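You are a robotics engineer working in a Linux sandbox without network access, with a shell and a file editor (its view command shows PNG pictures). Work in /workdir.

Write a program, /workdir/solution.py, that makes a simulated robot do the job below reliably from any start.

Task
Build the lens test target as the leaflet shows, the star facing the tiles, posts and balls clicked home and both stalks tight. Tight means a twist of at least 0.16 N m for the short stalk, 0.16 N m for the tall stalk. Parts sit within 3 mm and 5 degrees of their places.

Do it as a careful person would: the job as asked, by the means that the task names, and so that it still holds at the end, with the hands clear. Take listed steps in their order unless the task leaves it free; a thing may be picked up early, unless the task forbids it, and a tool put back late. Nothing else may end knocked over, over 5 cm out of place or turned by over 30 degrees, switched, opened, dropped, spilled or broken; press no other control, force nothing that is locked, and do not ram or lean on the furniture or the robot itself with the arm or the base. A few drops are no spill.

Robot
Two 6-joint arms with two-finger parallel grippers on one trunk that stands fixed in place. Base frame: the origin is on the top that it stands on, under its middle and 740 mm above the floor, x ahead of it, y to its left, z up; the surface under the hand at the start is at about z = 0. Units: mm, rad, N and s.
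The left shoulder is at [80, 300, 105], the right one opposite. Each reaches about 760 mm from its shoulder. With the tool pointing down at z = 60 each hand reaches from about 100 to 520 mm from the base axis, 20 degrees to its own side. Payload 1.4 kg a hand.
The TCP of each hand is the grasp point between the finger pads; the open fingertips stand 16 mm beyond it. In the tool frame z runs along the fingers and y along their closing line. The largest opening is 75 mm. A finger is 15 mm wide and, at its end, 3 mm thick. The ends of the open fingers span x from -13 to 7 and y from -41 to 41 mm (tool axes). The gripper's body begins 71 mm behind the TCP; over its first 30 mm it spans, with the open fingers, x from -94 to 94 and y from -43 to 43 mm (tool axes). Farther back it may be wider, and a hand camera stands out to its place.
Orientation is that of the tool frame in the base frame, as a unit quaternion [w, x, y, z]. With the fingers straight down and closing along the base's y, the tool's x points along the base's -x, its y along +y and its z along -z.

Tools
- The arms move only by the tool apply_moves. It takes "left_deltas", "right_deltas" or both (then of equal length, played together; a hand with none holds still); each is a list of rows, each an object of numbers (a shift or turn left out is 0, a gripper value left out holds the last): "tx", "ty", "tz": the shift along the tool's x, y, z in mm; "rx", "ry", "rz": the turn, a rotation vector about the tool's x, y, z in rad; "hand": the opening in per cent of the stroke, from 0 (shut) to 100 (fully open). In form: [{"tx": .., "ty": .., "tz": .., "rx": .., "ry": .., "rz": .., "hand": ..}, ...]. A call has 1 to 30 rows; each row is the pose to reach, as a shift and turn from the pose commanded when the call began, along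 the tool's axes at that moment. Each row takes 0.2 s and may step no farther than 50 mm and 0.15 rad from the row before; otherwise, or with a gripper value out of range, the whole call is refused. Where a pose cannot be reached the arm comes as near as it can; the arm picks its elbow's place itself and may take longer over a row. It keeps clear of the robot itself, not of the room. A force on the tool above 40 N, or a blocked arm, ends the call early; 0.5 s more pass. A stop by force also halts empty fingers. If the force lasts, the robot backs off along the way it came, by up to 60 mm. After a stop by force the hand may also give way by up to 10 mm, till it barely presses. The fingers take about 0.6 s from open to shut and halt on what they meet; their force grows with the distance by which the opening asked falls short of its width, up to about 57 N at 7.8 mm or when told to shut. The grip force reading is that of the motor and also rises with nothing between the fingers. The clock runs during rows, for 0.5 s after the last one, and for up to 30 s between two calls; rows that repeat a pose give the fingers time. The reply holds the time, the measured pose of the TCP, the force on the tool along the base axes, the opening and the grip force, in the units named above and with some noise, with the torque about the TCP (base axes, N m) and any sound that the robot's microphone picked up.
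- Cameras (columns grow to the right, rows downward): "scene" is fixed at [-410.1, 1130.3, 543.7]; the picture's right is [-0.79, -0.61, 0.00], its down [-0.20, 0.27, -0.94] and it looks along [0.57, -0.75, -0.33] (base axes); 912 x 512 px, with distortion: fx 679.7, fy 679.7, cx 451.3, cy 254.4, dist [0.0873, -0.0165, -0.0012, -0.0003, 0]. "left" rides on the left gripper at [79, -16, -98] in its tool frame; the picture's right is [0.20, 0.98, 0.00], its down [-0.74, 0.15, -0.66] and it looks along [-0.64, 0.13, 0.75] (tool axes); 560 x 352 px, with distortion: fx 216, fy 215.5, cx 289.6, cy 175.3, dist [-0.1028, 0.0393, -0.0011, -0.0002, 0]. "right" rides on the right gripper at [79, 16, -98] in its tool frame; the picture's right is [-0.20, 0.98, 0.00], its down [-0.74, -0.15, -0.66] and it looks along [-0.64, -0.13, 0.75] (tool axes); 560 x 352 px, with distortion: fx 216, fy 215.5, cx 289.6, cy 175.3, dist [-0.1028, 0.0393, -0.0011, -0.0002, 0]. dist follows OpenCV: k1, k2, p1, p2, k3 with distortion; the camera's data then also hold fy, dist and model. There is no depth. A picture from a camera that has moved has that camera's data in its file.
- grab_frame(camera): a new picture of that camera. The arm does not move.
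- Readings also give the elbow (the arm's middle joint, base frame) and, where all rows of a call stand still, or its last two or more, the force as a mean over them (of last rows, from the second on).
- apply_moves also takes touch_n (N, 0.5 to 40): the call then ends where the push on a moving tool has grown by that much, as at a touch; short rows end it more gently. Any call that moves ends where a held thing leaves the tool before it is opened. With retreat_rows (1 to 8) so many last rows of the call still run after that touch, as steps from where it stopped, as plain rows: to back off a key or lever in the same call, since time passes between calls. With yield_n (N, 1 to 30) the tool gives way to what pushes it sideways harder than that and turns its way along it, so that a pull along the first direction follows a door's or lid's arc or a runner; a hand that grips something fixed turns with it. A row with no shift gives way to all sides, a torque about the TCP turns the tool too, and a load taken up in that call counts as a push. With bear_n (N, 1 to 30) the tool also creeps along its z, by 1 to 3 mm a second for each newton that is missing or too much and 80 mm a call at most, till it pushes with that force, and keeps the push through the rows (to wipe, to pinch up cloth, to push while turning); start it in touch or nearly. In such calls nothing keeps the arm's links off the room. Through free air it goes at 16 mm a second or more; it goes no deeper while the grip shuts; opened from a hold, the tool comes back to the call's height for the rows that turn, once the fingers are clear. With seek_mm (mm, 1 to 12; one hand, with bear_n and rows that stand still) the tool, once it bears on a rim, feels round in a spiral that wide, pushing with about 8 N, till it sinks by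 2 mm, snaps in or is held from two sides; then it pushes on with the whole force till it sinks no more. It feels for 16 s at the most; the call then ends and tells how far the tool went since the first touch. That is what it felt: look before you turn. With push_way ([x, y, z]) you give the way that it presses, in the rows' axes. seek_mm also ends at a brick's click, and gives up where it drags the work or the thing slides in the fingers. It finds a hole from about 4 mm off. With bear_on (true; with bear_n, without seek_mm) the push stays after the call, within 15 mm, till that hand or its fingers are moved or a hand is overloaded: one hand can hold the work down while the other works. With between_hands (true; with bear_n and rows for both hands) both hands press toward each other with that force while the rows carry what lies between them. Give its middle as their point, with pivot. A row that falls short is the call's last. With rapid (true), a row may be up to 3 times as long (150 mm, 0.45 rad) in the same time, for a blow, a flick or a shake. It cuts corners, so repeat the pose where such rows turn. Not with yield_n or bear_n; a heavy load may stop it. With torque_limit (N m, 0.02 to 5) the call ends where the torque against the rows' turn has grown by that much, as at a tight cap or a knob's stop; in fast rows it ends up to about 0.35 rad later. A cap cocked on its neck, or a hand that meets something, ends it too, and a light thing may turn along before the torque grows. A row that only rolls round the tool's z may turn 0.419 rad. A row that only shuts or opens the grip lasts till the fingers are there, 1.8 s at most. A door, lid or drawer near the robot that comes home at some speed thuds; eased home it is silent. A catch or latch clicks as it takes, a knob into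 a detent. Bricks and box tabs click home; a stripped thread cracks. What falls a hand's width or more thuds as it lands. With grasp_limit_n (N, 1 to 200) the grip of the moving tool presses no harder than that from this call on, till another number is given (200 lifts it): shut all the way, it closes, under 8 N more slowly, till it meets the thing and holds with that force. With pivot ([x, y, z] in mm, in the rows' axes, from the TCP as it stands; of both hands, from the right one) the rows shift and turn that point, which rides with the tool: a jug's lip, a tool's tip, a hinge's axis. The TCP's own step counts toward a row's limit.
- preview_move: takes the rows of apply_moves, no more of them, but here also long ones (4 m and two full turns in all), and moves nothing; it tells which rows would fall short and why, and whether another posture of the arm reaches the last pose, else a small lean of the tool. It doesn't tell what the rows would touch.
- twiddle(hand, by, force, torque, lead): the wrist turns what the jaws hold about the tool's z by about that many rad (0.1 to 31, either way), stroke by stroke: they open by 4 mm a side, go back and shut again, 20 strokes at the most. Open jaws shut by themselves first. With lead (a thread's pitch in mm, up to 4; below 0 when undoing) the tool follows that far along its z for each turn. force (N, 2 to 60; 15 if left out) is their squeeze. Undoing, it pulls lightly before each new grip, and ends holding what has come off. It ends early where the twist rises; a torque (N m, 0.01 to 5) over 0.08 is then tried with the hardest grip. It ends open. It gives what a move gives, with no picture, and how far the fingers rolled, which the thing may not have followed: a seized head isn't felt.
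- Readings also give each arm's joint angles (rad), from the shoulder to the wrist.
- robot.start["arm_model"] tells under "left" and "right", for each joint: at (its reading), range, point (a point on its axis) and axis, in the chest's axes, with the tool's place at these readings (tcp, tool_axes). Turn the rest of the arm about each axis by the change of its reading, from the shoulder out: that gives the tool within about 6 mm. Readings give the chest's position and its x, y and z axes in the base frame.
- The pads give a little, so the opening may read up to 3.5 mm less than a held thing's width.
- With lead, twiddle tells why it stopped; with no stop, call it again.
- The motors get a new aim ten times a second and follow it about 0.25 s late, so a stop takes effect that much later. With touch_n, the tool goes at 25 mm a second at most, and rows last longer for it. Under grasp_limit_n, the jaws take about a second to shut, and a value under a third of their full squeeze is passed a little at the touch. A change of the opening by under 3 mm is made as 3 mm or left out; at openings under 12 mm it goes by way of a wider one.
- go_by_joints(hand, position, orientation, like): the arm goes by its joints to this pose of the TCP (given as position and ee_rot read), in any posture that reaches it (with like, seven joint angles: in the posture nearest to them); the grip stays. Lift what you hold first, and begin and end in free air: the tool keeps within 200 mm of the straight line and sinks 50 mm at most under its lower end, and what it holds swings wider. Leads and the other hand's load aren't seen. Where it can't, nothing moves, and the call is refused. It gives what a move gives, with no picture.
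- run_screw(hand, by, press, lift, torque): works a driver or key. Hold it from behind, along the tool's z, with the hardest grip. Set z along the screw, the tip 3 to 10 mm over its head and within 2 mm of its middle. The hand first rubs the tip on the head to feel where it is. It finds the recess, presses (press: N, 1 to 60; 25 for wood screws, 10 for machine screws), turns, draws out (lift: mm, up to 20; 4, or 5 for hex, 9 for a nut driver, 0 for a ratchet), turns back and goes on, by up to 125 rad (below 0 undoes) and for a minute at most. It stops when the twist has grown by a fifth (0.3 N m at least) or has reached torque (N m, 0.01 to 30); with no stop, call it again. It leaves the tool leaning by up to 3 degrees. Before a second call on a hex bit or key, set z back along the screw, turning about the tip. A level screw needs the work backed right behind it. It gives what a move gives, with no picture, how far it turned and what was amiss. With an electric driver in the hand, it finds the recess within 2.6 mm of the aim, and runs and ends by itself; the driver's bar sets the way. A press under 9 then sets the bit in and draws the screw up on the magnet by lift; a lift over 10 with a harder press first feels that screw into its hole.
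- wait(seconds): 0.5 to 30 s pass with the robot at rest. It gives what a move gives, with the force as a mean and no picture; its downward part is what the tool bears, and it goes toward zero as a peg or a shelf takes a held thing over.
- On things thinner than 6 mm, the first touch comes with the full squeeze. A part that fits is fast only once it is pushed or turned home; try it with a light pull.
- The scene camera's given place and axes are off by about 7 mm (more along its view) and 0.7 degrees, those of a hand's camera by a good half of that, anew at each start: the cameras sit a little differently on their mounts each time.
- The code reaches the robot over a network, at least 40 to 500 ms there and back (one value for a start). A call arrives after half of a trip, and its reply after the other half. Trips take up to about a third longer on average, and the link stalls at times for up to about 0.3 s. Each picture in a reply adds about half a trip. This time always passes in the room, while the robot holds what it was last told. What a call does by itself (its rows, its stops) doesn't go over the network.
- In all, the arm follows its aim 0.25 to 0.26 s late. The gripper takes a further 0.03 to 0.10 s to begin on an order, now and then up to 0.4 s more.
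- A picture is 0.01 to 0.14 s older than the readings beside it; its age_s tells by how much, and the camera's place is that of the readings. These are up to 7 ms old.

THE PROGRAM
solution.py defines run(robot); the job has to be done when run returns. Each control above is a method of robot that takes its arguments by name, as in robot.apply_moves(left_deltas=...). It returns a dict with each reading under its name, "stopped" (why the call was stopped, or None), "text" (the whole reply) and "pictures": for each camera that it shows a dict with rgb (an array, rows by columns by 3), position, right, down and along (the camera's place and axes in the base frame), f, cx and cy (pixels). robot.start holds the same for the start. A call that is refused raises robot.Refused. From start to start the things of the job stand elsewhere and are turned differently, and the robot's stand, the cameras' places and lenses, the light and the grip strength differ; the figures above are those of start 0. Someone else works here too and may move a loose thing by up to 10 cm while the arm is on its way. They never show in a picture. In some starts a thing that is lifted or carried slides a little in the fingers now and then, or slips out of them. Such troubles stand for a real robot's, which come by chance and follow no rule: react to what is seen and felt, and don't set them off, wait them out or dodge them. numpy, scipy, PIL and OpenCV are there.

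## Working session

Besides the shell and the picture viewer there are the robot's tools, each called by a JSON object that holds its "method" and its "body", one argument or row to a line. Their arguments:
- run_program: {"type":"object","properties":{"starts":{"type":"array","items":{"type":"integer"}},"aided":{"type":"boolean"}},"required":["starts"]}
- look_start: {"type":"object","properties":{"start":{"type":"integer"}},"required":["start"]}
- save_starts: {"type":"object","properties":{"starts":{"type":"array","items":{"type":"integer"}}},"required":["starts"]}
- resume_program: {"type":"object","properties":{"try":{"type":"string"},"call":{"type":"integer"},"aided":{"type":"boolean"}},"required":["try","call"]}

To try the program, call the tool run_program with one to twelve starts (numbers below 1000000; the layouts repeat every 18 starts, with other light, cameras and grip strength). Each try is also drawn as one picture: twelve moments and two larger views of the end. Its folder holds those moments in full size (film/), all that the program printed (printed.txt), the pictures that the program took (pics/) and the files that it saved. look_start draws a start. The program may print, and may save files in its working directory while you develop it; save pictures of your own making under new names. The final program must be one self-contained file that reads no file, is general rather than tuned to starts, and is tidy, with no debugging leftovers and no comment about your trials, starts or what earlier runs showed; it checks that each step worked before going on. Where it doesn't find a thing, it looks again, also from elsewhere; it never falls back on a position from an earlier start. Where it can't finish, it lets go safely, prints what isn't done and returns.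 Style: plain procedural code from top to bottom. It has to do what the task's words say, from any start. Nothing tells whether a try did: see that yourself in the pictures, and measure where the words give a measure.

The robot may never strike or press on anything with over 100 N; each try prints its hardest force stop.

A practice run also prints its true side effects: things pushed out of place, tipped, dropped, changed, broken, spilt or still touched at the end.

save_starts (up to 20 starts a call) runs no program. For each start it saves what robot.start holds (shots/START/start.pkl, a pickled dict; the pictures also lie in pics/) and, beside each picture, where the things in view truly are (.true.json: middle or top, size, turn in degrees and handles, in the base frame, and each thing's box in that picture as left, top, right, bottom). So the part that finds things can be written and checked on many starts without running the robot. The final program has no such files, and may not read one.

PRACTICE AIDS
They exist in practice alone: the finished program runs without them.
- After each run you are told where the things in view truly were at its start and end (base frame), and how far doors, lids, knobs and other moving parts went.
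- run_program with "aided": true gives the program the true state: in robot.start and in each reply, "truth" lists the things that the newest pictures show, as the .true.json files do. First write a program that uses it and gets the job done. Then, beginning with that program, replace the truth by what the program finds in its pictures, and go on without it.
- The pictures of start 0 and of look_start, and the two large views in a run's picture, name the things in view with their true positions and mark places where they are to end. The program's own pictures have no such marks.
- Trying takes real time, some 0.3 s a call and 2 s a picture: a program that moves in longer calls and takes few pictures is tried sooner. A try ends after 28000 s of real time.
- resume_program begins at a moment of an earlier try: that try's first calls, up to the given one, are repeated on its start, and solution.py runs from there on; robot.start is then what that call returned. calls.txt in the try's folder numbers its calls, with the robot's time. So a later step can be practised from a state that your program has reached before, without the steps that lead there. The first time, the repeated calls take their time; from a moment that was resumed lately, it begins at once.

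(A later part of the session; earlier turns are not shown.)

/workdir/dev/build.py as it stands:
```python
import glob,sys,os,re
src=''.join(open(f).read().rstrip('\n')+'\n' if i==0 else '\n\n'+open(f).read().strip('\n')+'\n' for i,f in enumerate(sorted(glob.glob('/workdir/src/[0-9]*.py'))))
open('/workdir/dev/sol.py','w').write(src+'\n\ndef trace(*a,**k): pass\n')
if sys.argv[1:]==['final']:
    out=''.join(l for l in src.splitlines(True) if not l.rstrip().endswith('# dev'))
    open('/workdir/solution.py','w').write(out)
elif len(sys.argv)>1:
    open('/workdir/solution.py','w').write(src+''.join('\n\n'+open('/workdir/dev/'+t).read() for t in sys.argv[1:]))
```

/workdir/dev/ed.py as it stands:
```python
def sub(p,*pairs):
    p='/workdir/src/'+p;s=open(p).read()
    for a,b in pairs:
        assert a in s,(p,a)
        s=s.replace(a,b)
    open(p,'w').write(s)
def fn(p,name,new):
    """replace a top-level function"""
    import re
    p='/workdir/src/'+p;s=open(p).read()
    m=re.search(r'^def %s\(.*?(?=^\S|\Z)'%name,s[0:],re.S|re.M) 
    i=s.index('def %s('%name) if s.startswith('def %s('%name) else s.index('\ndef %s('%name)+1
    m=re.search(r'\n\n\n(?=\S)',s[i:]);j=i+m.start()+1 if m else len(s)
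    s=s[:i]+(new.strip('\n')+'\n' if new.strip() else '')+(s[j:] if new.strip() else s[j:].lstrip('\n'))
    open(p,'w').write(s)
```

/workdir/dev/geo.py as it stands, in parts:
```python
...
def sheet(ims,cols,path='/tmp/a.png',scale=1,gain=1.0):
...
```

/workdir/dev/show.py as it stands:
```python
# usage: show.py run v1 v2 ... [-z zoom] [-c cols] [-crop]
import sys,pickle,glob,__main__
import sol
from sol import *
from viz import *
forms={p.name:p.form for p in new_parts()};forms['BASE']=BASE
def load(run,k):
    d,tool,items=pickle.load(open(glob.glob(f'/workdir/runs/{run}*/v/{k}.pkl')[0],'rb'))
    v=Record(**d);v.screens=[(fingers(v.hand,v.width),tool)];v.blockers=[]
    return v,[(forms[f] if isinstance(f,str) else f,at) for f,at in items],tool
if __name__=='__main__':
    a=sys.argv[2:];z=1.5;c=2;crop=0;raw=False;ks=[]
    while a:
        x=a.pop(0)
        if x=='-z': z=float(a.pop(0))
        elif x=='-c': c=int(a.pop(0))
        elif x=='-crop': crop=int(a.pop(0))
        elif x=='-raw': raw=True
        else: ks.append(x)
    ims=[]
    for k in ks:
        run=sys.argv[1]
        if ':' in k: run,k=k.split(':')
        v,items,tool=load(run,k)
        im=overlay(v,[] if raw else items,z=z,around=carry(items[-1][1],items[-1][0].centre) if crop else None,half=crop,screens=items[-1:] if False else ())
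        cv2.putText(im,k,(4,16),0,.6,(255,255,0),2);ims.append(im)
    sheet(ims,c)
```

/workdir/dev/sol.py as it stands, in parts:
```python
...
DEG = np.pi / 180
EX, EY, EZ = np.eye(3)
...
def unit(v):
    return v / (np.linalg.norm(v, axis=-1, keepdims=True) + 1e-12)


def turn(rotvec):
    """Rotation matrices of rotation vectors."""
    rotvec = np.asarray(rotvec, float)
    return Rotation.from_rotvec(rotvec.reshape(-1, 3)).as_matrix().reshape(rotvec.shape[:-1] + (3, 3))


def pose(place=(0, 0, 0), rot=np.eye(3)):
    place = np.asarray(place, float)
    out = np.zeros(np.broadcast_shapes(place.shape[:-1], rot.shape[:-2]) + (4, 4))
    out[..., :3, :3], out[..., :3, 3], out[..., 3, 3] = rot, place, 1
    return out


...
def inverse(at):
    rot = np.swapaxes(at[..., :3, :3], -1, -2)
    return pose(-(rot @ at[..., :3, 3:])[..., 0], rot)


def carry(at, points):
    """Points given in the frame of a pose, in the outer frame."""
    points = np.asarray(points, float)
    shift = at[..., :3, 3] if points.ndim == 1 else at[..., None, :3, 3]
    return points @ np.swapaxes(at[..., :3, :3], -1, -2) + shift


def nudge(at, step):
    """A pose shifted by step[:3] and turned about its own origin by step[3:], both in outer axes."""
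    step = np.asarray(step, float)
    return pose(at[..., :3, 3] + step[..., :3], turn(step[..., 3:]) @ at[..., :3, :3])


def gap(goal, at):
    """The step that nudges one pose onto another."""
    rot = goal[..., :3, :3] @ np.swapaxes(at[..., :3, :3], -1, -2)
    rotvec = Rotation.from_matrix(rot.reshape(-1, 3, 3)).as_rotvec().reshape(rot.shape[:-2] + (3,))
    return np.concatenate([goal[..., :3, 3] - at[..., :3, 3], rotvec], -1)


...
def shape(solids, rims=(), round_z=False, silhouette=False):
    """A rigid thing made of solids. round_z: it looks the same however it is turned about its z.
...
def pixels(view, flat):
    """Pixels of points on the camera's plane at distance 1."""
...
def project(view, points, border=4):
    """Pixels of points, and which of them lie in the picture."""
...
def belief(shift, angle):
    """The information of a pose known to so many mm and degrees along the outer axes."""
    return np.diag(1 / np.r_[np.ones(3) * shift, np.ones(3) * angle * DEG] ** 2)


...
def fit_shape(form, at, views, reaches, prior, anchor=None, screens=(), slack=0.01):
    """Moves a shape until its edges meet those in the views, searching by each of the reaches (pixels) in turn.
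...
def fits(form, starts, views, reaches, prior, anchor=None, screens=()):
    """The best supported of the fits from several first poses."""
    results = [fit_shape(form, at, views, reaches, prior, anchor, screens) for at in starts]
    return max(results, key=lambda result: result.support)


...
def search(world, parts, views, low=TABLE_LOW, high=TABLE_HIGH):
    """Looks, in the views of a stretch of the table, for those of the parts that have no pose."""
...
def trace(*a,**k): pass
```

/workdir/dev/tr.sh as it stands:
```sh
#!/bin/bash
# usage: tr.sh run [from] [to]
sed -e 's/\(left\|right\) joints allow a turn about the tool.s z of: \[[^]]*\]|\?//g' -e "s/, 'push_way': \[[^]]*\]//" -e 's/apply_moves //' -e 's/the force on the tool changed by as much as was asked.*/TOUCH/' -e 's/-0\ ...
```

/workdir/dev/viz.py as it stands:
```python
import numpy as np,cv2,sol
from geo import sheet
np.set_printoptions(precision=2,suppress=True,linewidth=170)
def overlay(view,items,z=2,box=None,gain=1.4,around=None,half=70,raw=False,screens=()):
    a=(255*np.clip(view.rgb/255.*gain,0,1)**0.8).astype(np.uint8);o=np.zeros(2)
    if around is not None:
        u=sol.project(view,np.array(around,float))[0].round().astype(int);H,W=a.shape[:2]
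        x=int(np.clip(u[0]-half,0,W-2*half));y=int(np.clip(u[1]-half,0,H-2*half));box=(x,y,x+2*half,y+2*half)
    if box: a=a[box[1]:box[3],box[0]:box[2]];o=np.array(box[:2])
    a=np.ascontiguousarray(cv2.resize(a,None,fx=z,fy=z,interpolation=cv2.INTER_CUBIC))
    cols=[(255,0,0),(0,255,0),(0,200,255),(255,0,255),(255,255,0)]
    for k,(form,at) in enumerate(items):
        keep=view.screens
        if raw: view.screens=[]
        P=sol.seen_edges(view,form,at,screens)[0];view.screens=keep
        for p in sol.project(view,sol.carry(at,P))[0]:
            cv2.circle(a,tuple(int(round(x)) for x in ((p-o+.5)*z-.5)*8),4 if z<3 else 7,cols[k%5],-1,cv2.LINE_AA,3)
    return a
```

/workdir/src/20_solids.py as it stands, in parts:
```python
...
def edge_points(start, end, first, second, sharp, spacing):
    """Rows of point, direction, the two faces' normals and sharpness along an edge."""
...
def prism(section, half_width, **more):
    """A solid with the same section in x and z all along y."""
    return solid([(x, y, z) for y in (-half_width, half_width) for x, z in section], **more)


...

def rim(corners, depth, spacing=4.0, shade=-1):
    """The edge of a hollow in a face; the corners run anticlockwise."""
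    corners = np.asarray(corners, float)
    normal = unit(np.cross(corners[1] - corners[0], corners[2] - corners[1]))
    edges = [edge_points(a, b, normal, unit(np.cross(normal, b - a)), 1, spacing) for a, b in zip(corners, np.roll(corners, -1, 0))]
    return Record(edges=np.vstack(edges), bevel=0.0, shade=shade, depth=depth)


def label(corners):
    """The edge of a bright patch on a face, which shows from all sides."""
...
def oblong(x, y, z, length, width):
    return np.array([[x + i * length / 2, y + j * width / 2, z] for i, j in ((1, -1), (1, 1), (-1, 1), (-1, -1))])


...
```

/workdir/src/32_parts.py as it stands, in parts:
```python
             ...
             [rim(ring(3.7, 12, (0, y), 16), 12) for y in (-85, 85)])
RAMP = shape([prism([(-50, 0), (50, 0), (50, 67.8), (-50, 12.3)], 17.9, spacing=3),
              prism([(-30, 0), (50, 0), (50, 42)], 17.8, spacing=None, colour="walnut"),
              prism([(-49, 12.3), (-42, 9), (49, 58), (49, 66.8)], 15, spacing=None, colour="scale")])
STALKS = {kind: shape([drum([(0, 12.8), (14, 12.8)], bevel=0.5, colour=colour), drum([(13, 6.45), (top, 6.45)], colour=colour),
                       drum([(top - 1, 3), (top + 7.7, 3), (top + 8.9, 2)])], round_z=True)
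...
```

View /tmp/b.png

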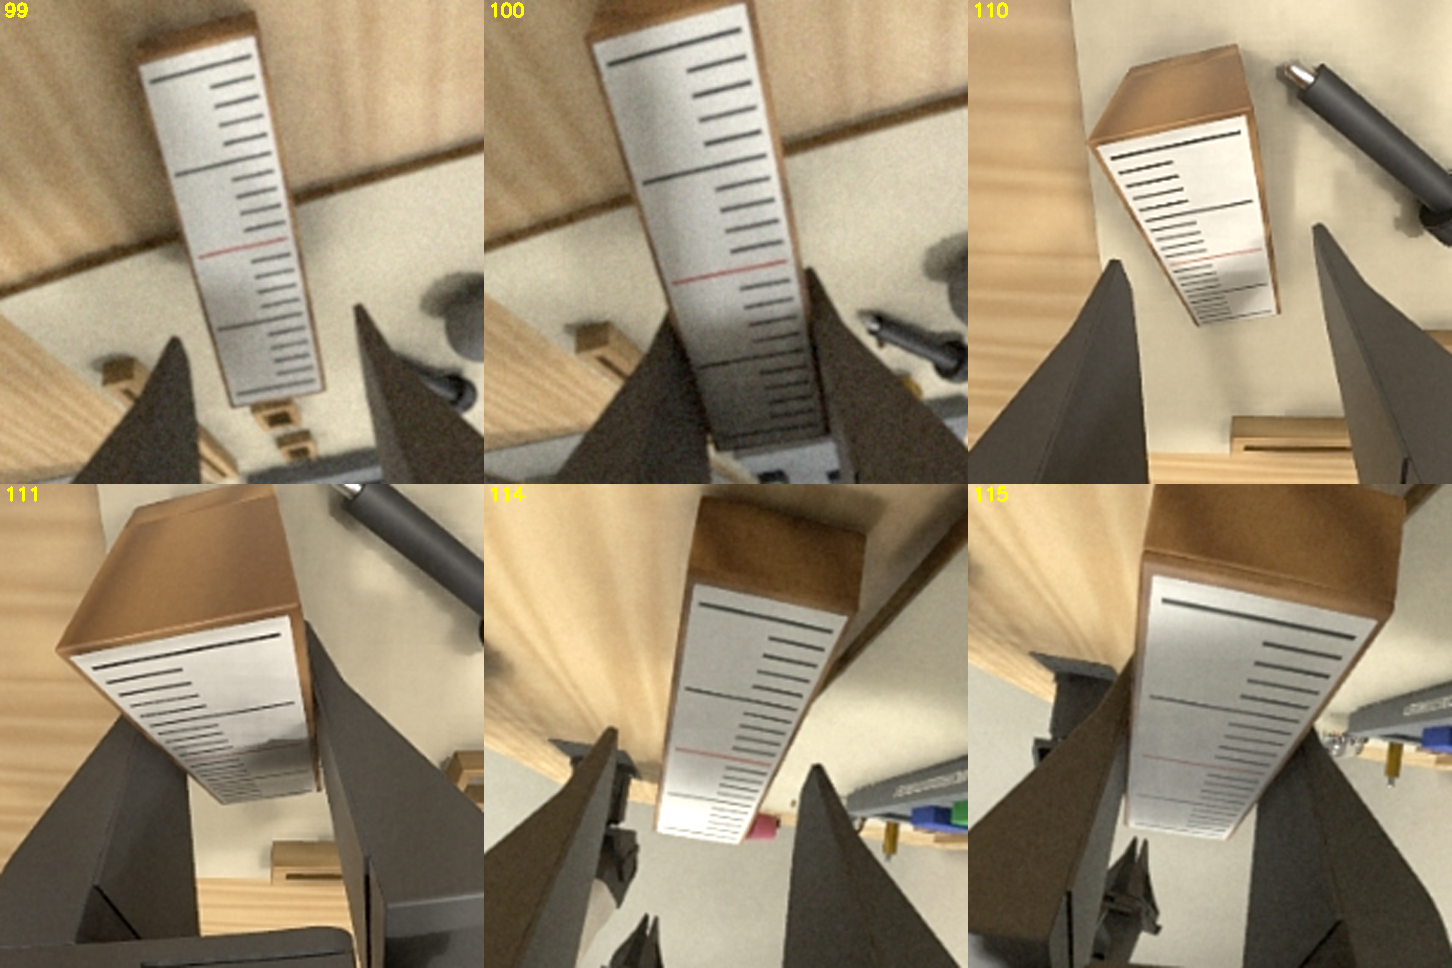

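```bash
cd /workdir/dev; export OMP_NUM_THREADS=1; cat > rampfit2.py <<'E'
from show import *
import re
from scipy.optimize import least_squares
def undist(v,px):
    flat=(px-v.lens[2:])/v.lens[:2]
    for _ in range(20): flat=flat+0.8*(px-pixels(v,flat))/v.lens[:2]
    return flat
def crop0(v,items,half):
    u=project(v,carry(items[-1][1],items[-1][0].centre))[0].round().astype(int);H,W=v.rgb.shape[:2]
    return np.array([int(np.clip(u[0]-half,0,W-2*half)),int(np.clip(u[1]-half,0,H-2*half))])
ims=[]
for run,k,off,c in (('026_start18',99,(0,0),[(140,66),(254,36),(323,388),(231,405)]),('026_start19',110,(968,0),[(1277,311),(1198,324),(1095,145),(1248,113)]),('026_start19',115,(968,484),[(1153,575),(1376,619),(1225,838),(1128,823)])):
    v,items,tool=load(run,k);px=(np.array(c,float)-off+.5)/2.2-.5+crop0(v,items,110)
    Hm=cv2.getPerspectiveTransform(np.float32([(16,-55),(-16,-55),(-16,55),(16,55)]),np.float32(undist(v,px)))
    g=np.stack(np.meshgrid(np.arange(-65,65,.125),np.arange(22,-22,-.125))[::-1],-1)
    f=cv2.perspectiveTransform(g.astype(np.float32),Hm)
    im=cv2.remap(v.rgb,pixels(v,f).astype(np.float32),None,cv2.INTER_CUBIC);ims.append(im)
    p=im[int((22-12)*8):int((22-4)*8)].mean((0,2));s=np.arange(-65,65,.125)
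    d=p-cv2.blur(p[None],(41,1))[0]
    print([round(s[np.where(abs(s-c)<2.6,d,99).argmin()],2) for c in (-51,-26,0,26,51)])
cv2.imwrite('/tmp/b.png',np.vstack(ims)[...,::-1])
E
python3 rampfit2.py
```

```text
[np.float64(-50.38), np.float64(-24.0), np.float64(1.62), np.float64(26.62), np.float64(51.12)]
[np.float64(-53.25), np.float64(-27.5), np.float64(-1.62), np.float64(24.12), np.float64(50.0)]
[np.float64(-50.38), np.float64(-24.0), np.float64(2.12), np.float64(27.75), np.float64(53.38)]
```

View /tmp/b.png

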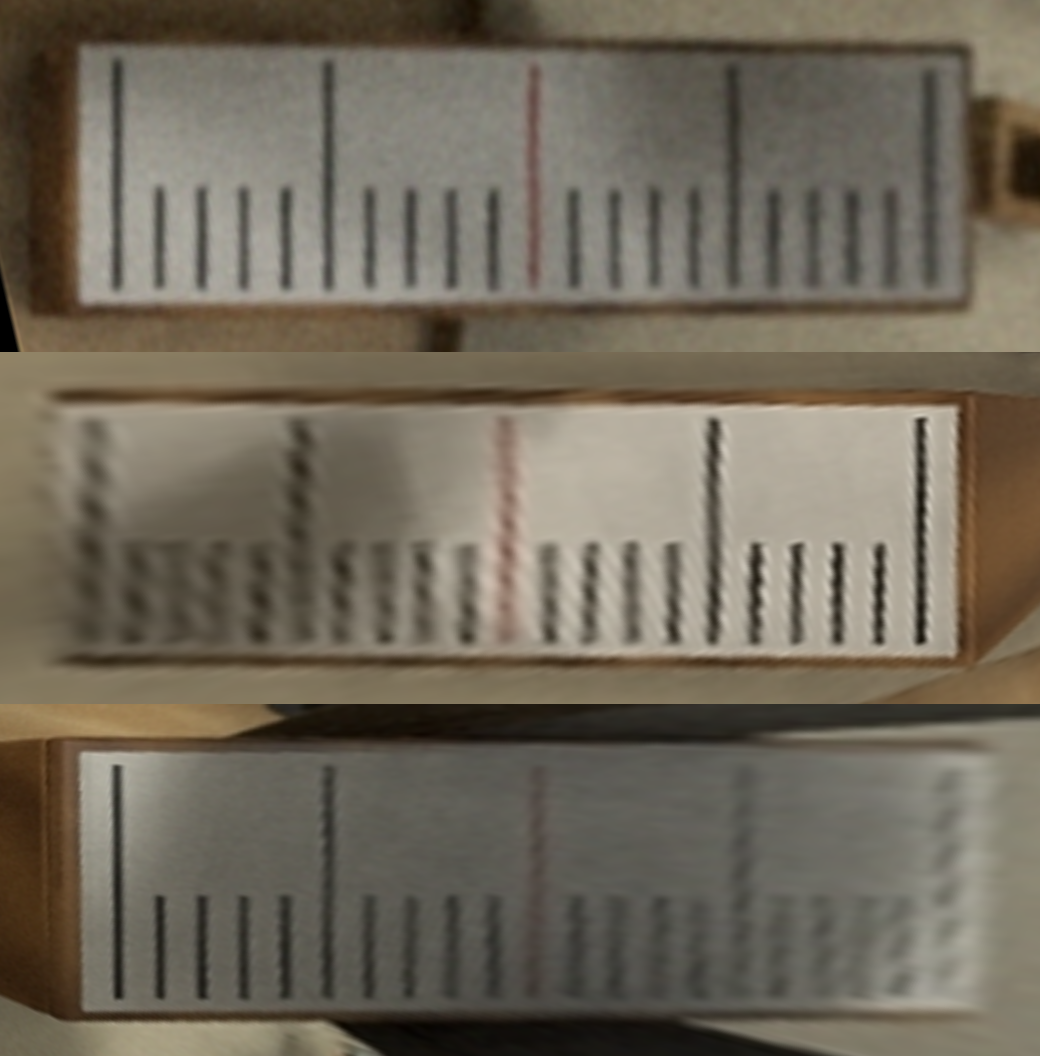

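```bash
cd /workdir/dev; export OMP_NUM_THREADS=1; python3 - <<'E'
from ed import *
fn('20_solids.py','rim','''
def rim(corners, depth, spacing=4.0, shade=-1):
    """The edge of a hollow in a face; the corners run anticlockwise."""
    corners = np.asarray(corners, float)
    normal = unit(np.cross(corners[1] - corners[0], corners[2] - corners[1]))
    edges = [edge_points(a, b, normal, unit(np.cross(normal, b - a)), 1, spacing)
             for a, b in zip(corners, np.roll(corners, -1, 0)) if np.linalg.norm(b - a) > 1.3]
    return Record(edges=np.vstack(edges), bevel=0.0, shade=shade, depth=depth)
''')
fn('20_solids.py','label','''
def mark(corners, shade):
    """The edge of a bright (1) or dark (-1) patch on a face, which shows from all sides."""
    return rim(corners, 1000, 3, shade)
''')
E
python3 build.py; cat > rampfit.py <<'E'
from show import *
import re
inst=[]
for run in ('026_start18','026_start19','014_start5'):
    L=open(f'/workdir/runs/{run}/trace.txt').read().splitlines();on=False;k=0
    for i,l in enumerate(L):
        if 'PLAN' in l: on='PLAN ramp' in l
        if not on: continue
        m=re.search(r'<v(\d+)>',l)
        if m and (' spot ' in l or ' in hand ' in l):
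            v,items,tool=load(run,m.group(1));views=[v]
            for l2 in L[i+1:i+3]:
                m2=re.search(r'witness <v(\d+)>',l2)
                if m2: views.append(load(run,m2.group(1))[0]);views[-1].screens.append(v.screens[0])
            inst.append([views,items[-1][1],run+':'+m.group(1)])
two=[x for x in inst if len(x[0])==2][::2][:8];one=[x for x in inst if len(x[0])==1][::2][:8];inst=two+one
def make(p):
    lo,hi,bv,sw,c,d,m,th,W=p;L=49.95
    a,b=np.array([-L,0,lo]),np.array([L,0,hi]);ang=np.arctan2(hi-lo,2*L)
    S=pose((a+b)/2,turn(-ang*EY))
    k=(hi-lo)/(2*L);s=np.hypot(1,k)
    sec=[(-L+bv,bv),(L-bv,bv),(L-bv,hi-bv*k-bv*s),(-L+bv,lo+bv*k-bv*s)]
    return shape([prism(sec,W-bv,bevel=bv,spacing=3)],[mark(carry(S,oblong(c,0,th,2*(10*d+m),2*sw)),1)]+[mark(carry(S,oblong(c+5*d*k,7,th,1.25,14)),-1) for k in range(-2,3)])
def score(p,upd=False):
    f=make(p);tot=[]
    for x in inst:
        if upd:
            st=[x[1]]+[x[1]@pose(f.centre)@nudge(np.eye(4),np.random.normal(size=6)*[3,.5,3,.01,.05,.01])@pose(-f.centre) for _ in range(upd)]
            r=max((fit_shape(f,s,x[0],(6,4,3,2,2),belief(4,4),None,(),0.4) for s in st),key=lambda r:r.support);x[1]=r.at
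        else: r=fit_shape(f,x[1],x[0],(3,2,2),belief(2,1.5),None,(),0.4)
        tot.append(r.support)
    if upd: print(np.round(tot,2))
    return np.mean(tot)
p=np.array([12.3,67.8,0.5,16.8,0,5.1,4.5,0.3,17.9]);print(len(inst),score(p,12),score(p,6))
for it in range(4):
    for j in range(len(p)):
        ds=np.array([-1,-.5,0,.5,1])*[1,1,.5,.5,1,.06,.5,.5,.3][j]*(1 if it<2 else .5)
        if j==2: ds=ds[p[j]+ds>=0]
        sc=[score(p+d*np.eye(len(p))[j]) for d in ds];p[j]+=ds[np.argmax(sc)]
        if it==3: print(j,np.round(sc,3))
    print(p,score(p,3),flush=True)
f=make(p);ims=[]
for x in inst[:1]+inst[3:5]+inst[-3:]:
    for v in x[0]: ims.append(overlay(v,[(f,x[1])],z=2.5,around=carry(x[1],f.centre),half=100))
sheet(ims,3);pickle.dump(inst,open('/tmp/rampinst.pkl','wb'))
E
time python3 rampfit.py
```

```text
[0.63 0.55 0.5  0.49 0.48 0.47 0.48 0.69 0.65 0.6  0.64 0.67 0.63 0.61 0.51]
[0.63 0.55 0.56 0.58 0.51 0.55 0.52 0.7  0.65 0.6  0.64 0.67 0.63 0.62 0.55]
15 0.5734879024795653 0.5966867331506079
[0.67 0.66 0.67 0.67 0.59 0.65 0.64 0.75 0.72 0.73 0.75 0.66 0.74 0.75 0.64]
[11.8  68.8   0.   16.3   0.    5.07  4.5   0.3  18.05] 0.6862281915594222
[0.69 0.67 0.67 0.68 0.63 0.67 0.67 0.78 0.76 0.74 0.77 0.69 0.76 0.76 0.64]
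[11.8  67.8   0.5  16.3   0.    5.04  4.5   0.3  18.2 ] 0.7051728590374498
[0.69 0.67 0.68 0.69 0.64 0.68 0.69 0.78 0.76 0.75 0.79 0.71 0.78 0.78 0.66]
[12.3  67.3   0.75 16.3   0.    5.04  4.38  0.3  18.2 ] 0.7160503518564543
0 [0.71 0.72 0.72 0.72 0.72]
1 [0.72 0.72 0.72 0.72 0.72]
2 [0.72 0.72 0.72 0.72 0.72]
3 [0.69 0.72 0.72 0.71 0.68]
4 [0.72 0.72 0.72 0.72 0.7 ]
5 [0.73 0.73 0.72 0.72 0.7 ]
6 [0.72 0.72 0.73 0.73 0.72]
7 [0.72 0.72 0.73 0.72 0.72]
8 [0.71 0.72 0.73 0.72 0.72]
[0.69 0.67 0.7  0.7  0.68 0.69 0.7  0.77 0.74 0.76 0.81 0.76 0.79 0.79 0.67]
[12.8  66.8   1.   16.3  -0.25  5.02  4.38  0.3  18.2 ] 0.7276444736778355
real	0m42.804s
user	0m41.836s
sys	0m0.793s
```

View /tmp/a.png

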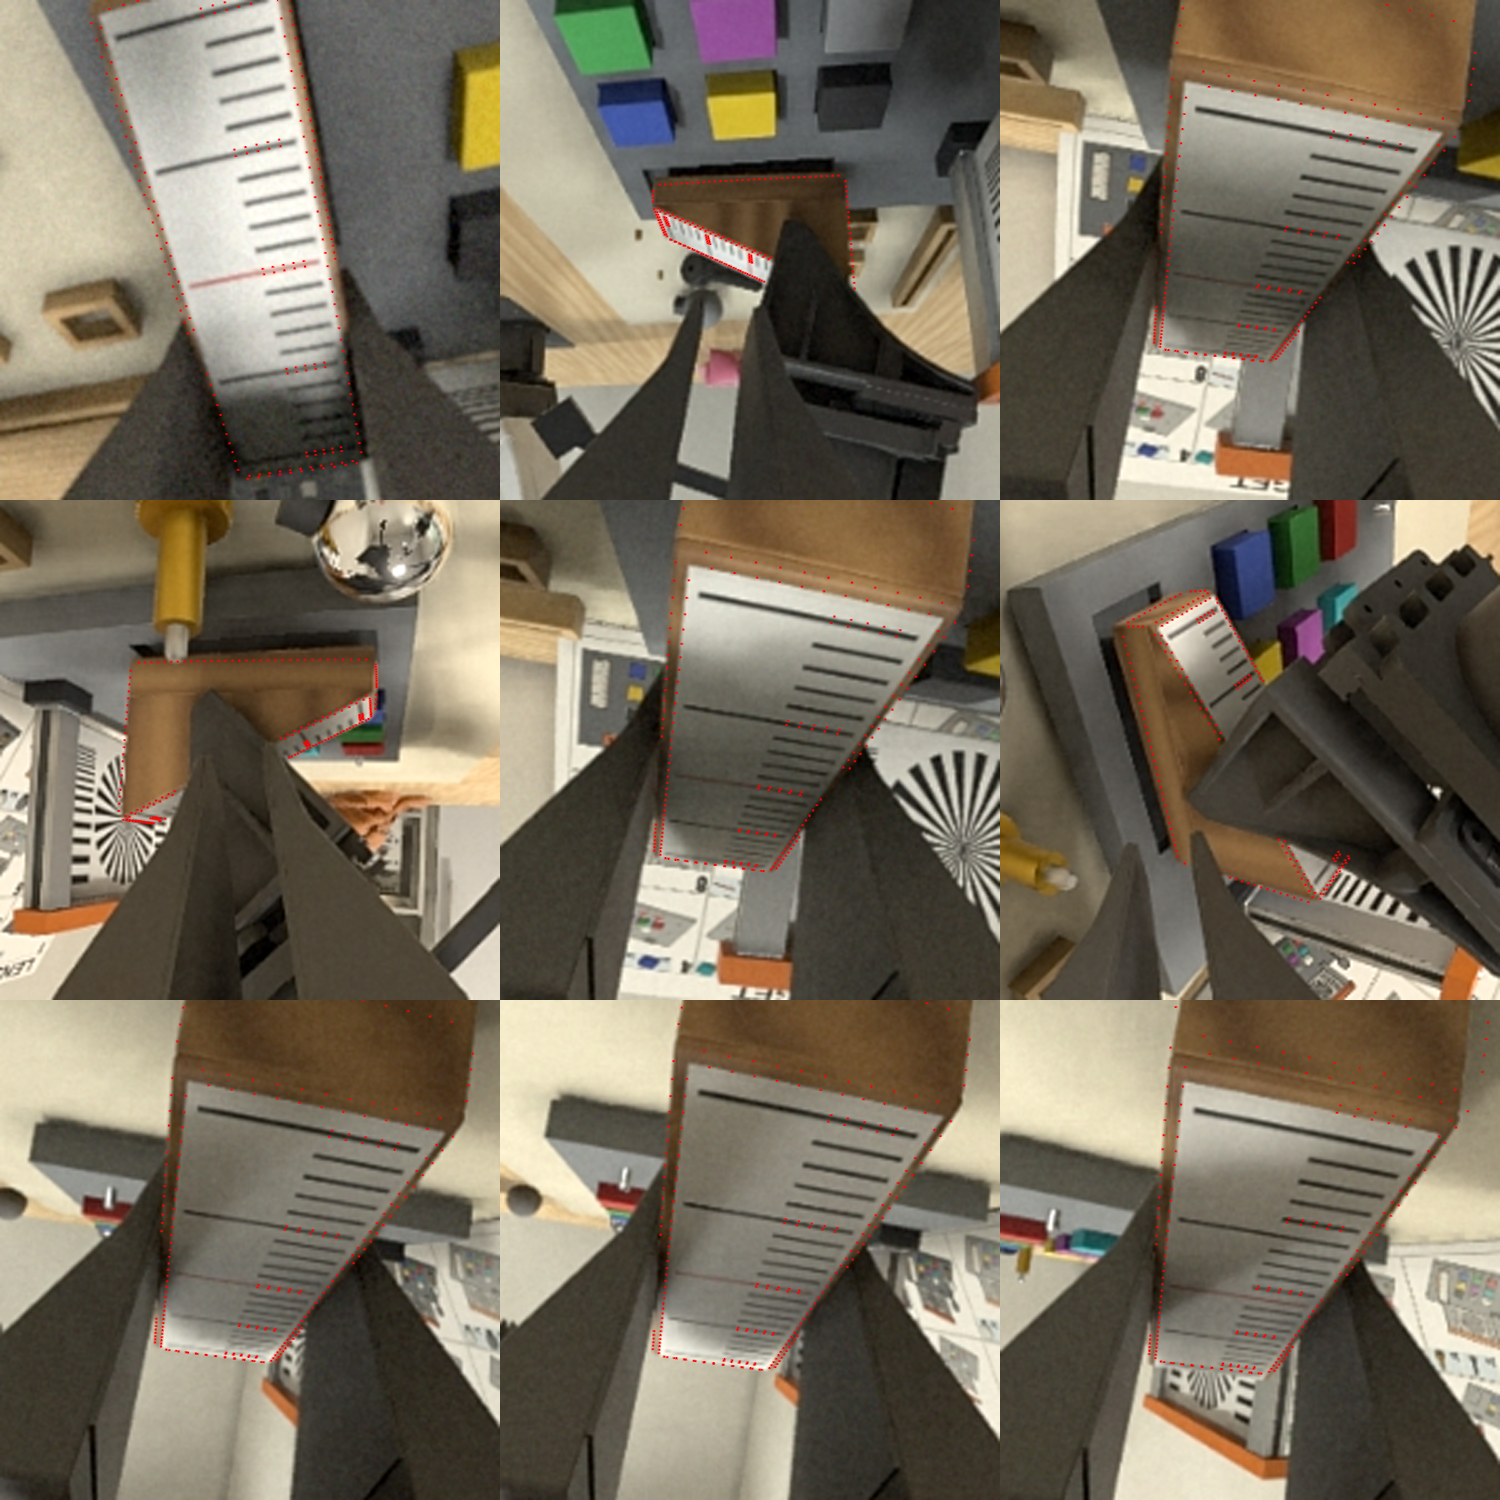

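```bash
cd /workdir/dev; export OMP_NUM_THREADS=1; sed -i 's/oblong(c+5\*d\*k,7,th/oblong(c+5*d*k,-7,th/; s/(),0.4)/(),3)/g; s/^p=np.array(\[12.3.*17.9\])/p=np.array([12.3,67.8,0.5,16.3,0,5.05,4.4,0.3,18])/' rampfit.py; cat >> rampfit.py <<'E'
for x in inst[:7]:
    rs=[fits(f,[x[1]]+[x[1]@pose(f.centre)@nudge(np.eye(4),np.random.normal(size=6)*[3,.5,3,.01,.03,.01])@pose(-f.centre) for _ in range(20)],[v],(6,4,3,2,2),belief(5,4),x[1]) for v in x[0]]
    print(x[2],[round(r.support,2) for r in rs],gap(inverse(rs[0].at)@rs[1].at,np.eye(4))/[1,1,1,DEG,DEG,DEG])
E
time python3 rampfit.py
```

```text
[0.68 0.66 0.68 0.64 0.6  0.68 0.57 0.77 0.76 0.7  0.76 0.7  0.76 0.75 0.55]
[0.68 0.66 0.68 0.69 0.67 0.68 0.64 0.77 0.76 0.74 0.76 0.7  0.76 0.75 0.55]
15 0.6847090569674662 0.6997201145650239
[0.69 0.67 0.69 0.61 0.68 0.7  0.7  0.77 0.75 0.73 0.78 0.73 0.76 0.77 0.75]
[12.8  67.3   0.25 16.3   0.    5.05  4.4   0.3  18.15] 0.7185268495787092
[0.71 0.68 0.7  0.67 0.71 0.72 0.72 0.78 0.76 0.73 0.78 0.73 0.77 0.78 0.75]
[13.8  68.3   0.5  16.3   0.    5.05  4.4   0.3  18.15] 0.7333356340502886
[0.73 0.7  0.71 0.71 0.72 0.73 0.72 0.78 0.77 0.74 0.78 0.73 0.77 0.79 0.75]
[14.3  68.55  0.62 16.3   0.    5.04  4.4   0.3  18.15] 0.7423397467613838
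0 [0.74 0.74 0.74 0.74 0.74]
1 [0.74 0.74 0.74 0.74 0.74]
2 [0.74 0.74 0.74 0.74 0.74]
3 [0.71 0.73 0.74 0.74 0.71]
4 [0.73 0.74 0.74 0.74 0.71]
5 [0.74 0.74 0.74 0.74 0.73]
6 [0.74 0.74 0.74 0.74 0.74]
7 [0.73 0.74 0.74 0.74 0.74]
8 [0.73 0.74 0.74 0.74 0.74]
[0.74 0.7  0.71 0.71 0.72 0.73 0.73 0.78 0.77 0.74 0.79 0.74 0.77 0.78 0.75]
[14.55 68.55  0.62 16.3   0.    5.04  4.4   0.3  18.22] 0.7446204158856784
026_start18:105 [np.float64(0.76), np.float64(0.82)] [-1.89 12.06 -6.57 20.29  1.18 -1.03]
026_start18:113 [np.float64(0.73), np.float64(0.72)] [-0.26  4.05  2.26 -0.44 -2.43  1.28]
026_start19:124 [np.float64(0.79), np.float64(0.64)] [-1.01  0.81 -0.05 -0.7   0.32 -0.09]
026_start19:132 [np.float64(0.76), np.float64(0.67)] [-1.06  1.04 -0.14 -0.43  0.3  -0.4 ]
026_start19:145 [np.float64(0.77), np.float64(0.69)] [-0.98  0.14 -0.49 -0.96  0.37  0.5 ]
026_start19:153 [np.float64(0.78), np.float64(0.69)] [-1.02  0.03 -0.24 -0.89  0.13  0.39]
026_start19:161 [np.float64(0.78), np.float64(0.7)] [-0.92 -0.07 -0.22 -1.07  0.21  0.25]
real	0m47.717s
user	0m46.054s
sys	0m1.556s
```

```bash
cd /workdir/dev; export OMP_NUM_THREADS=1; cat > r3.py <<'E'
from show import *
src=open('rampfit.py').read();exec(src[src.index('def make'):src.index('def score')])
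inst=pickle.load(open('/tmp/rampinst.pkl','rb'));f=make([14.55,68.55,.62,16.3,0,5.04,4.4,.3,18.2]);ims=[]
for x in inst[:6]:
    v=x[0][1];r=fits(f,[x[1]]+[x[1]@pose(f.centre)@nudge(np.eye(4),np.random.normal(size=6)*[3,.5,3,.01,.03,.01])@pose(-f.centre) for _ in range(20)],[v],(6,4,3,2,2),belief(3,1.5),x[1])
    ims.append(overlay(v,[(f,r.at)],z=3.5,around=carry(x[1],f.centre),half=70))
sheet(ims,3)
E
python3 r3.py
```

```text
(no output)
```

View /tmp/a.png

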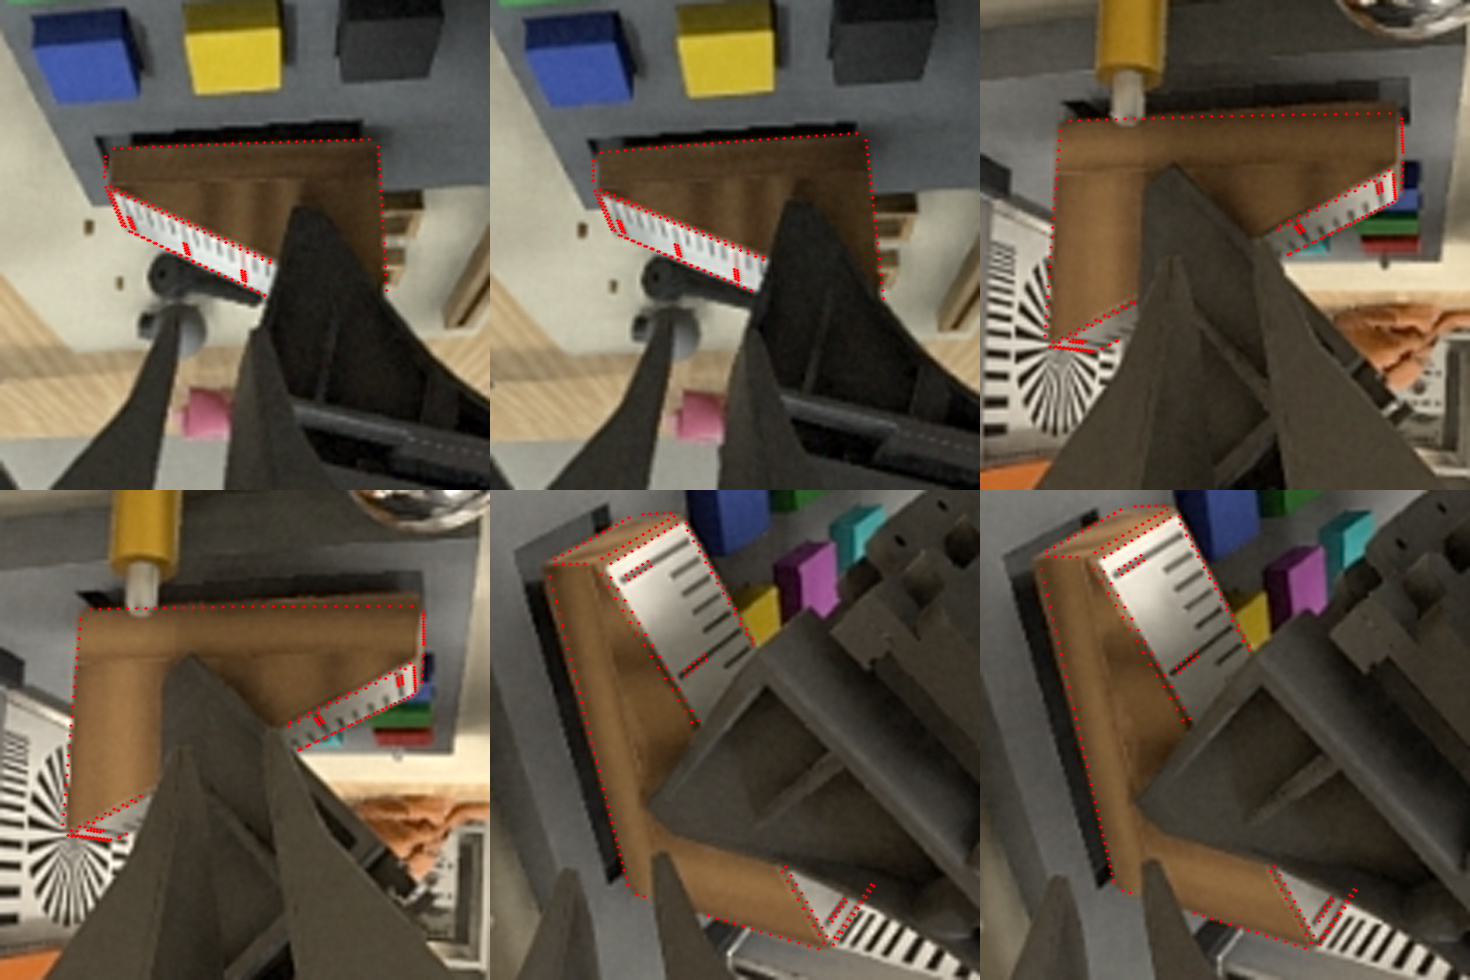

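```bash
cd /workdir/dev; export OMP_NUM_THREADS=1; cat > r3.py <<'E'
from show import *
src=open('rampfit.py').read();exec(src[src.index('def make'):src.index('p=np.array([12.3')])
inst=pickle.load(open('/tmp/rampinst.pkl','rb'))
for lo in (15,16,17,18,19,20):
    p=np.array([lo,68,.5,16.3,0,5.04,4.4,.3,18.1]);print(lo,score(p,8))
p=np.array([18,68,.5,16.3,0,5.04,4.4,.3,18.1]);score(p,8)
for it in range(3):
    for j in range(len(p)):
        ds=np.array([-1,-.5,0,.5,1])*[1,1,.5,.5,1,.06,.5,.5,.3][j]*(1 if it<1 else .5)
        if j==2: ds=ds[p[j]+ds>=0]
        sc=[score(p+d*np.eye(len(p))[j]) for d in ds];p[j]+=ds[np.argmax(sc)]
    print(p,score(p,3),flush=True)
f=make(p);ims=[]
for x in inst[:6]:
    v=x[0][1];r=fits(f,[x[1]]+[x[1]@pose(f.centre)@nudge(np.eye(4),np.random.normal(size=6)*[3,.5,3,.01,.03,.01])@pose(-f.centre) for _ in range(20)],[v],(6,4,3,2,2),belief(3,1.5),x[1])
    ims.append(overlay(v,[(f,r.at)],z=3.5,around=carry(x[1],f.centre),half=70))
sheet(ims,3);pickle.dump(inst,open('/tmp/rampinst2.pkl','wb'))
E
python3 r3.py
```

```text
[0.73 0.71 0.71 0.7  0.7  0.71 0.72 0.78 0.75 0.74 0.8  0.74 0.77 0.79 0.75]
15 0.7418998912507931
[0.74 0.73 0.72 0.71 0.69 0.7  0.71 0.79 0.75 0.75 0.8  0.73 0.77 0.79 0.74]
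16 0.7401983018154622
[0.75 0.74 0.74 0.73 0.7  0.72 0.73 0.77 0.74 0.77 0.8  0.7  0.76 0.78 0.73]
17 0.7448080884628528
[0.74 0.74 0.76 0.76 0.72 0.73 0.74 0.78 0.72 0.79 0.8  0.7  0.75 0.77 0.73]
18 0.7479186601632857
[0.72 0.74 0.78 0.78 0.73 0.74 0.75 0.77 0.71 0.79 0.79 0.7  0.76 0.79 0.74]
19 0.753738395483419
[0.71 0.72 0.72 0.72 0.7  0.7  0.71 0.77 0.7  0.76 0.78 0.68 0.73 0.76 0.73]
20 0.7261774490349582
[0.74 0.74 0.76 0.73 0.69 0.74 0.71 0.78 0.72 0.79 0.8  0.69 0.75 0.76 0.72]
[0.75 0.75 0.75 0.76 0.72 0.74 0.76 0.78 0.77 0.76 0.8  0.77 0.78 0.8  0.77]
[18.   69.    0.   16.3   0.5   5.04  4.4   0.3  18.1 ] 0.7646573793840968
[0.76 0.75 0.78 0.77 0.76 0.78 0.8  0.78 0.76 0.77 0.8  0.76 0.79 0.81 0.77]
[17.75 68.75  0.25 16.3   0.5   5.03  4.4   0.42 18.18] 0.7760078270021259
[0.76 0.75 0.78 0.78 0.76 0.79 0.8  0.79 0.76 0.78 0.81 0.77 0.79 0.81 0.78]
[18.   68.5   0.38 16.3   0.5   5.01  4.53  0.42 18.18] 0.780122722009686
```

View /tmp/a.png

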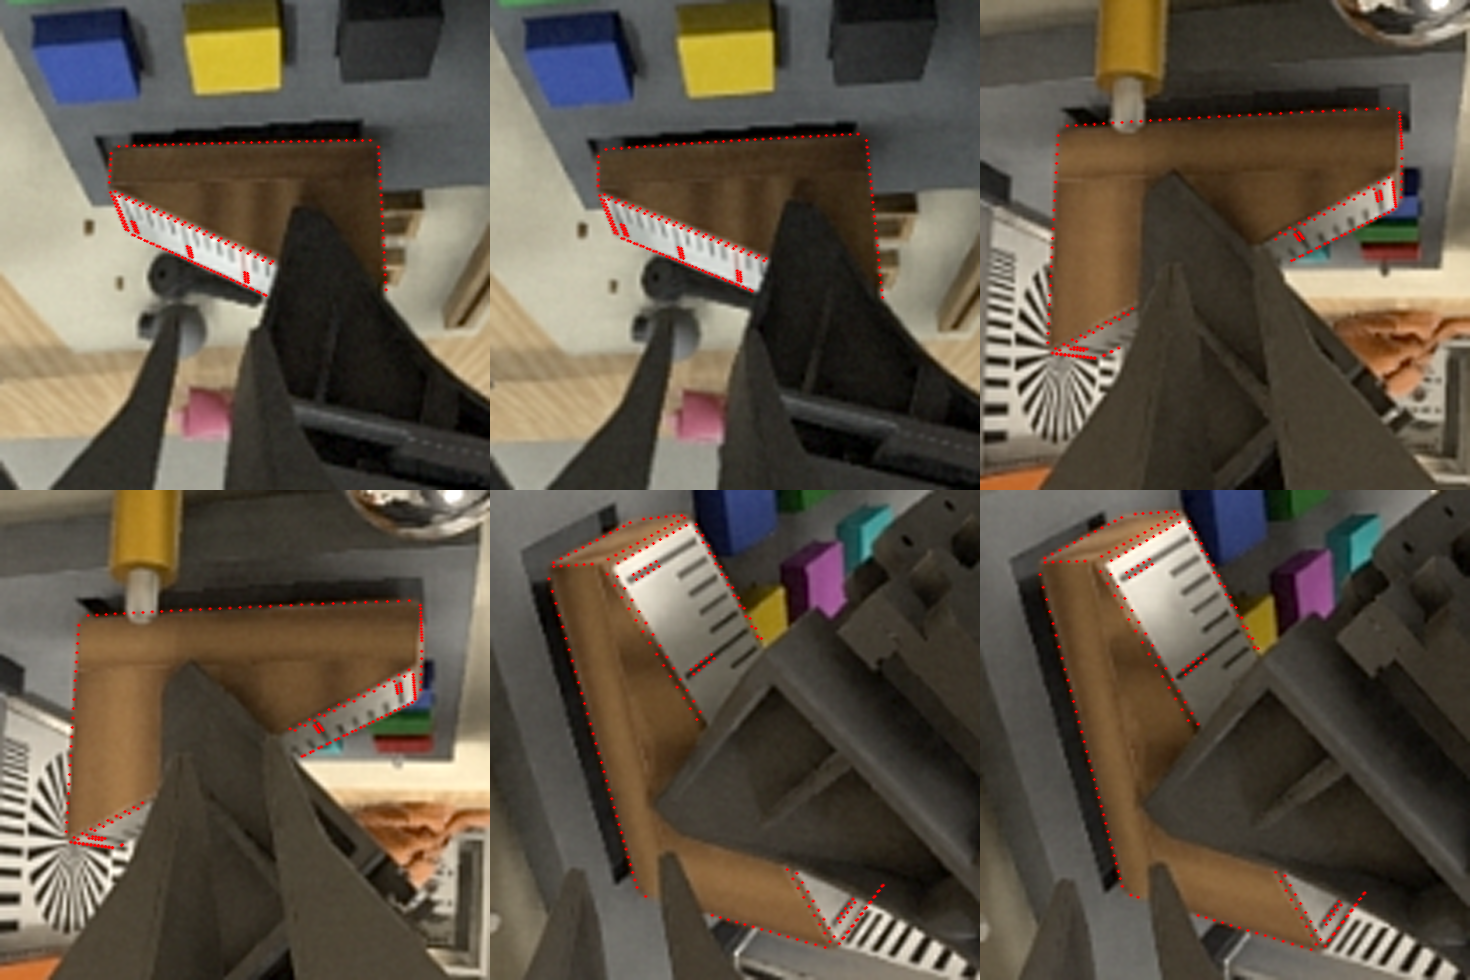

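```bash
cd /workdir/dev; export OMP_NUM_THREADS=1; python3 - <<'E'
from ed import *
s=open('/workdir/src/32_parts.py').read()
i=s.index('RAMP = shape(');j=s.index('STALKS = ')
s=s[:i]+'''SLOPE = pose((0, 0, 43.2), turn(-np.arctan(0.503) * EY))
RAMP = shape([prism([(-49.9, 0), (49.9, 0), (49.9, 68.2), (-49.9, 18)], 18.05, spacing=3),
              prism([(-49, 0), (49, 0), (49, 45), (-49, 2)], 17.8, spacing=None, colour="walnut"),
              prism([(-49, 18), (-47, 15), (49, 63), (49, 67)], 15, spacing=None, colour="scale")],
             [mark(carry(SLOPE, oblong(0.5, 0, 0.4, 109.3, 32.6)), 1)]
             + [mark(carry(SLOPE, oblong(0.5 + 25.05 * line, -7, 0.4, 1.25, 14)), -1) for line in range(-2, 3)])
'''+s[j:]
open('/workdir/src/32_parts.py','w').write(s)
E
python3 build.py; W=230 ./tr.sh 026_start22 533 600 | head -60; grep -i -A3 "side effect\|force stop" ../runs/026_start22/printed.txt | head
```

```text
533 first 0.71
533 base 0.71 420 [-0.5 0.2 -0.4 0 0 0] <v121>
533 first 0.75
533 base 0.75 562 [0.7 -1.5 -1.1 -0.1 -0.1 -0.3] <v122>
533 first 0.70
533 base 0.70 397 [-0.2 -0.6 -0.7 0 0.4 -0.1] <v123>
533 first 0.75
533 base 0.75 399 [0.6 -1.3 -0.9 -0.3 0 -0.1] <v124>
533 seated star chart 0.80 514 free 0.84 [0.2 -2.4 2.8 0.4 -0.4 0.3] <v125>
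533 == saved rail
533 PLAN rail left 3.00 direct [0 -29.8 17.3] [0.0 0.6 -0.8]
537 spot rail 0.63 0.90 [1.1 -0.5 -0.4 0 -0.7 0.2] <v126>
538   settle [1.2 -0.6 -1.1] [-0.2 -0.2 0.4]
539    > {'touch_n': 12} F [0.2 -3.7 6.2] w 36.20 stopped in row 3 (left hand): TOUCH
540 TROUBLE rail the fingers did not get the rail
540 == saved rail
548 FIND rail 0 4 [115.6 18.8 0]
548 PLAN rail left 3.00 direct [0 -29.8 17.3] [0.0 0.6 -0.8]
550 spot rail 0.58 0.80 [2.2 -0.6 -0.7 0 -1.5 -0.3] <v127>
551   settle [-0.9 -2.5 -1.3] [-0.4 0.4 -0.6]
552   settle [-1.0 -3.0 0.2] [-1.1 0.4 -0.7]
553   settle [-0.8 -3.2 0.7] [-0.9 0.1 -0.7]
554   settle [-1.0 -3.0 0.6] [-0.9 -0.1 -0.5]
555   settle [0.2 -4.3 2.5] [-0.9 -0.3 -0.2]
557    > {'touch_n': 12} F [-1.0 0.1 17.5] w 36.20 stops so far: 1, the hardest at 55 N|stopped in row 2 (left hand): the force on the tool passed its limit at 55 N (the readings are from after the stop) (hand on the robot's body)
558    > {} F [-1.5 -2.0 -1.7] w 36.20 stops so far: 1, the hardest at 55 N
558 TROUBLE rail the fingers did not get the rail
558 == saved rail
559    > {} F [-0.5 3.2 -3.1] w 13.20 stops so far: 1, the hardest at 55 N
561    > {} F [0.8 -1.5 0.4] w 13.20 stops so far: 1, the hardest at 55 N
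562    > {} F [2.4 -3.4 0.9] w 13.20 stops so far: 1, the hardest at 55 N
564    > {} F [-1.3 0 1.4] w 13.20 stops so far: 1, the hardest at 55 N
566    > {} F [0.4 3.4 -2.8] w 13.20 stops so far: 1, the hardest at 55 N
567 FIND rail 0 4 [114.5 17.5 2.2]
567 PLAN rail right 2.22 direct [0.0 9.1 15.8] [0 -0.8 -0.6]
568    > {} F [1.7 0.4 2.6] w 13.20 stops so far: 1, the hardest at 55 N
569    > {} F [0.4 0.3 0.7] w 13.20 stops so far: 1, the hardest at 55 N
570    > {} F [-0.2 -1.7 2.1] w 36.20 stops so far: 1, the hardest at 55 N
571    > {} F [-1.2 -1.9 0.4] w 36.20 stops so far: 1, the hardest at 55 N
572 spot rail 0.55 0.81 [1.7 2.6 -1.9 1.3 -3.9 0.1] <v128>
573    > {} F [0.3 0 2.3] w 36.20 stops so far: 1, the hardest at 55 N
573   settle [0.3 -0.1 -0.1] [0 0.1 -0.6]
574    > {'touch_n': 12} F [0.6 -0.4 0.9] w 36.20 stops so far: 2, the hardest at 55 N|stopped in row 5 (right hand): the force on the tool passed its limit at 40 N (the readings are from after the stop); the commanded pose is now
575    > {} F [0.3 3.9 -0.1] w 36.20 stops so far: 2, the hardest at 55 N
575 TROUBLE rail the fingers did not get the rail
575 == saved rail
576    > {} F [-1.6 0.6 -2.1] w 36.20 stops so far: 2, the hardest at 55 N
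577    > {} F [1.7 -1.1 2.5] w 36.20 stops so far: 2, the hardest at 55 N
578    > {} F [0.6 -0.3 1.4] w 13.20 stops so far: 2, the hardest at 55 N
580    > {} F [-3.5 0.8 -2.7] w 13.20 stops so far: 2, the hardest at 55 N
582    > {} F [-1.5 1.2 -1.3] w 13.20 stops so far: 2, the hardest at 55 N
584    > {} F [-0.7 1.4 -1.7] w 13.20 stops so far: 2, the hardest at 55 N
585    > {} F [0.1 3.5 -3.5] w 13.20 stops so far: 2, the hardest at 55 N
586 FIND rail 0 4 [115.2 18.3 0]
586 PLAN rail left 3.00 direct [0 -29.8 17.3] [0.0 0.6 -0.8]
587    > {} F [0.6 1.4 0.7] w 36.20 stops so far: 2, the hardest at 55 N
588 spot rail 0.62 0.87 [2.3 0.1 -0.8 0 -1.1 -0.2] <v129>
589    > {} F [0.8 -1.8 23.6] w 36.20 stops so far: 2, the hardest at 55 N
589   settle [-0.6 -3.1 -0.6] [-0.7 -0.1 -0.2]
590    > {} F [2.3 0.9 24.2] w 36.20 stops so far: 2, the hardest at 55 N
```

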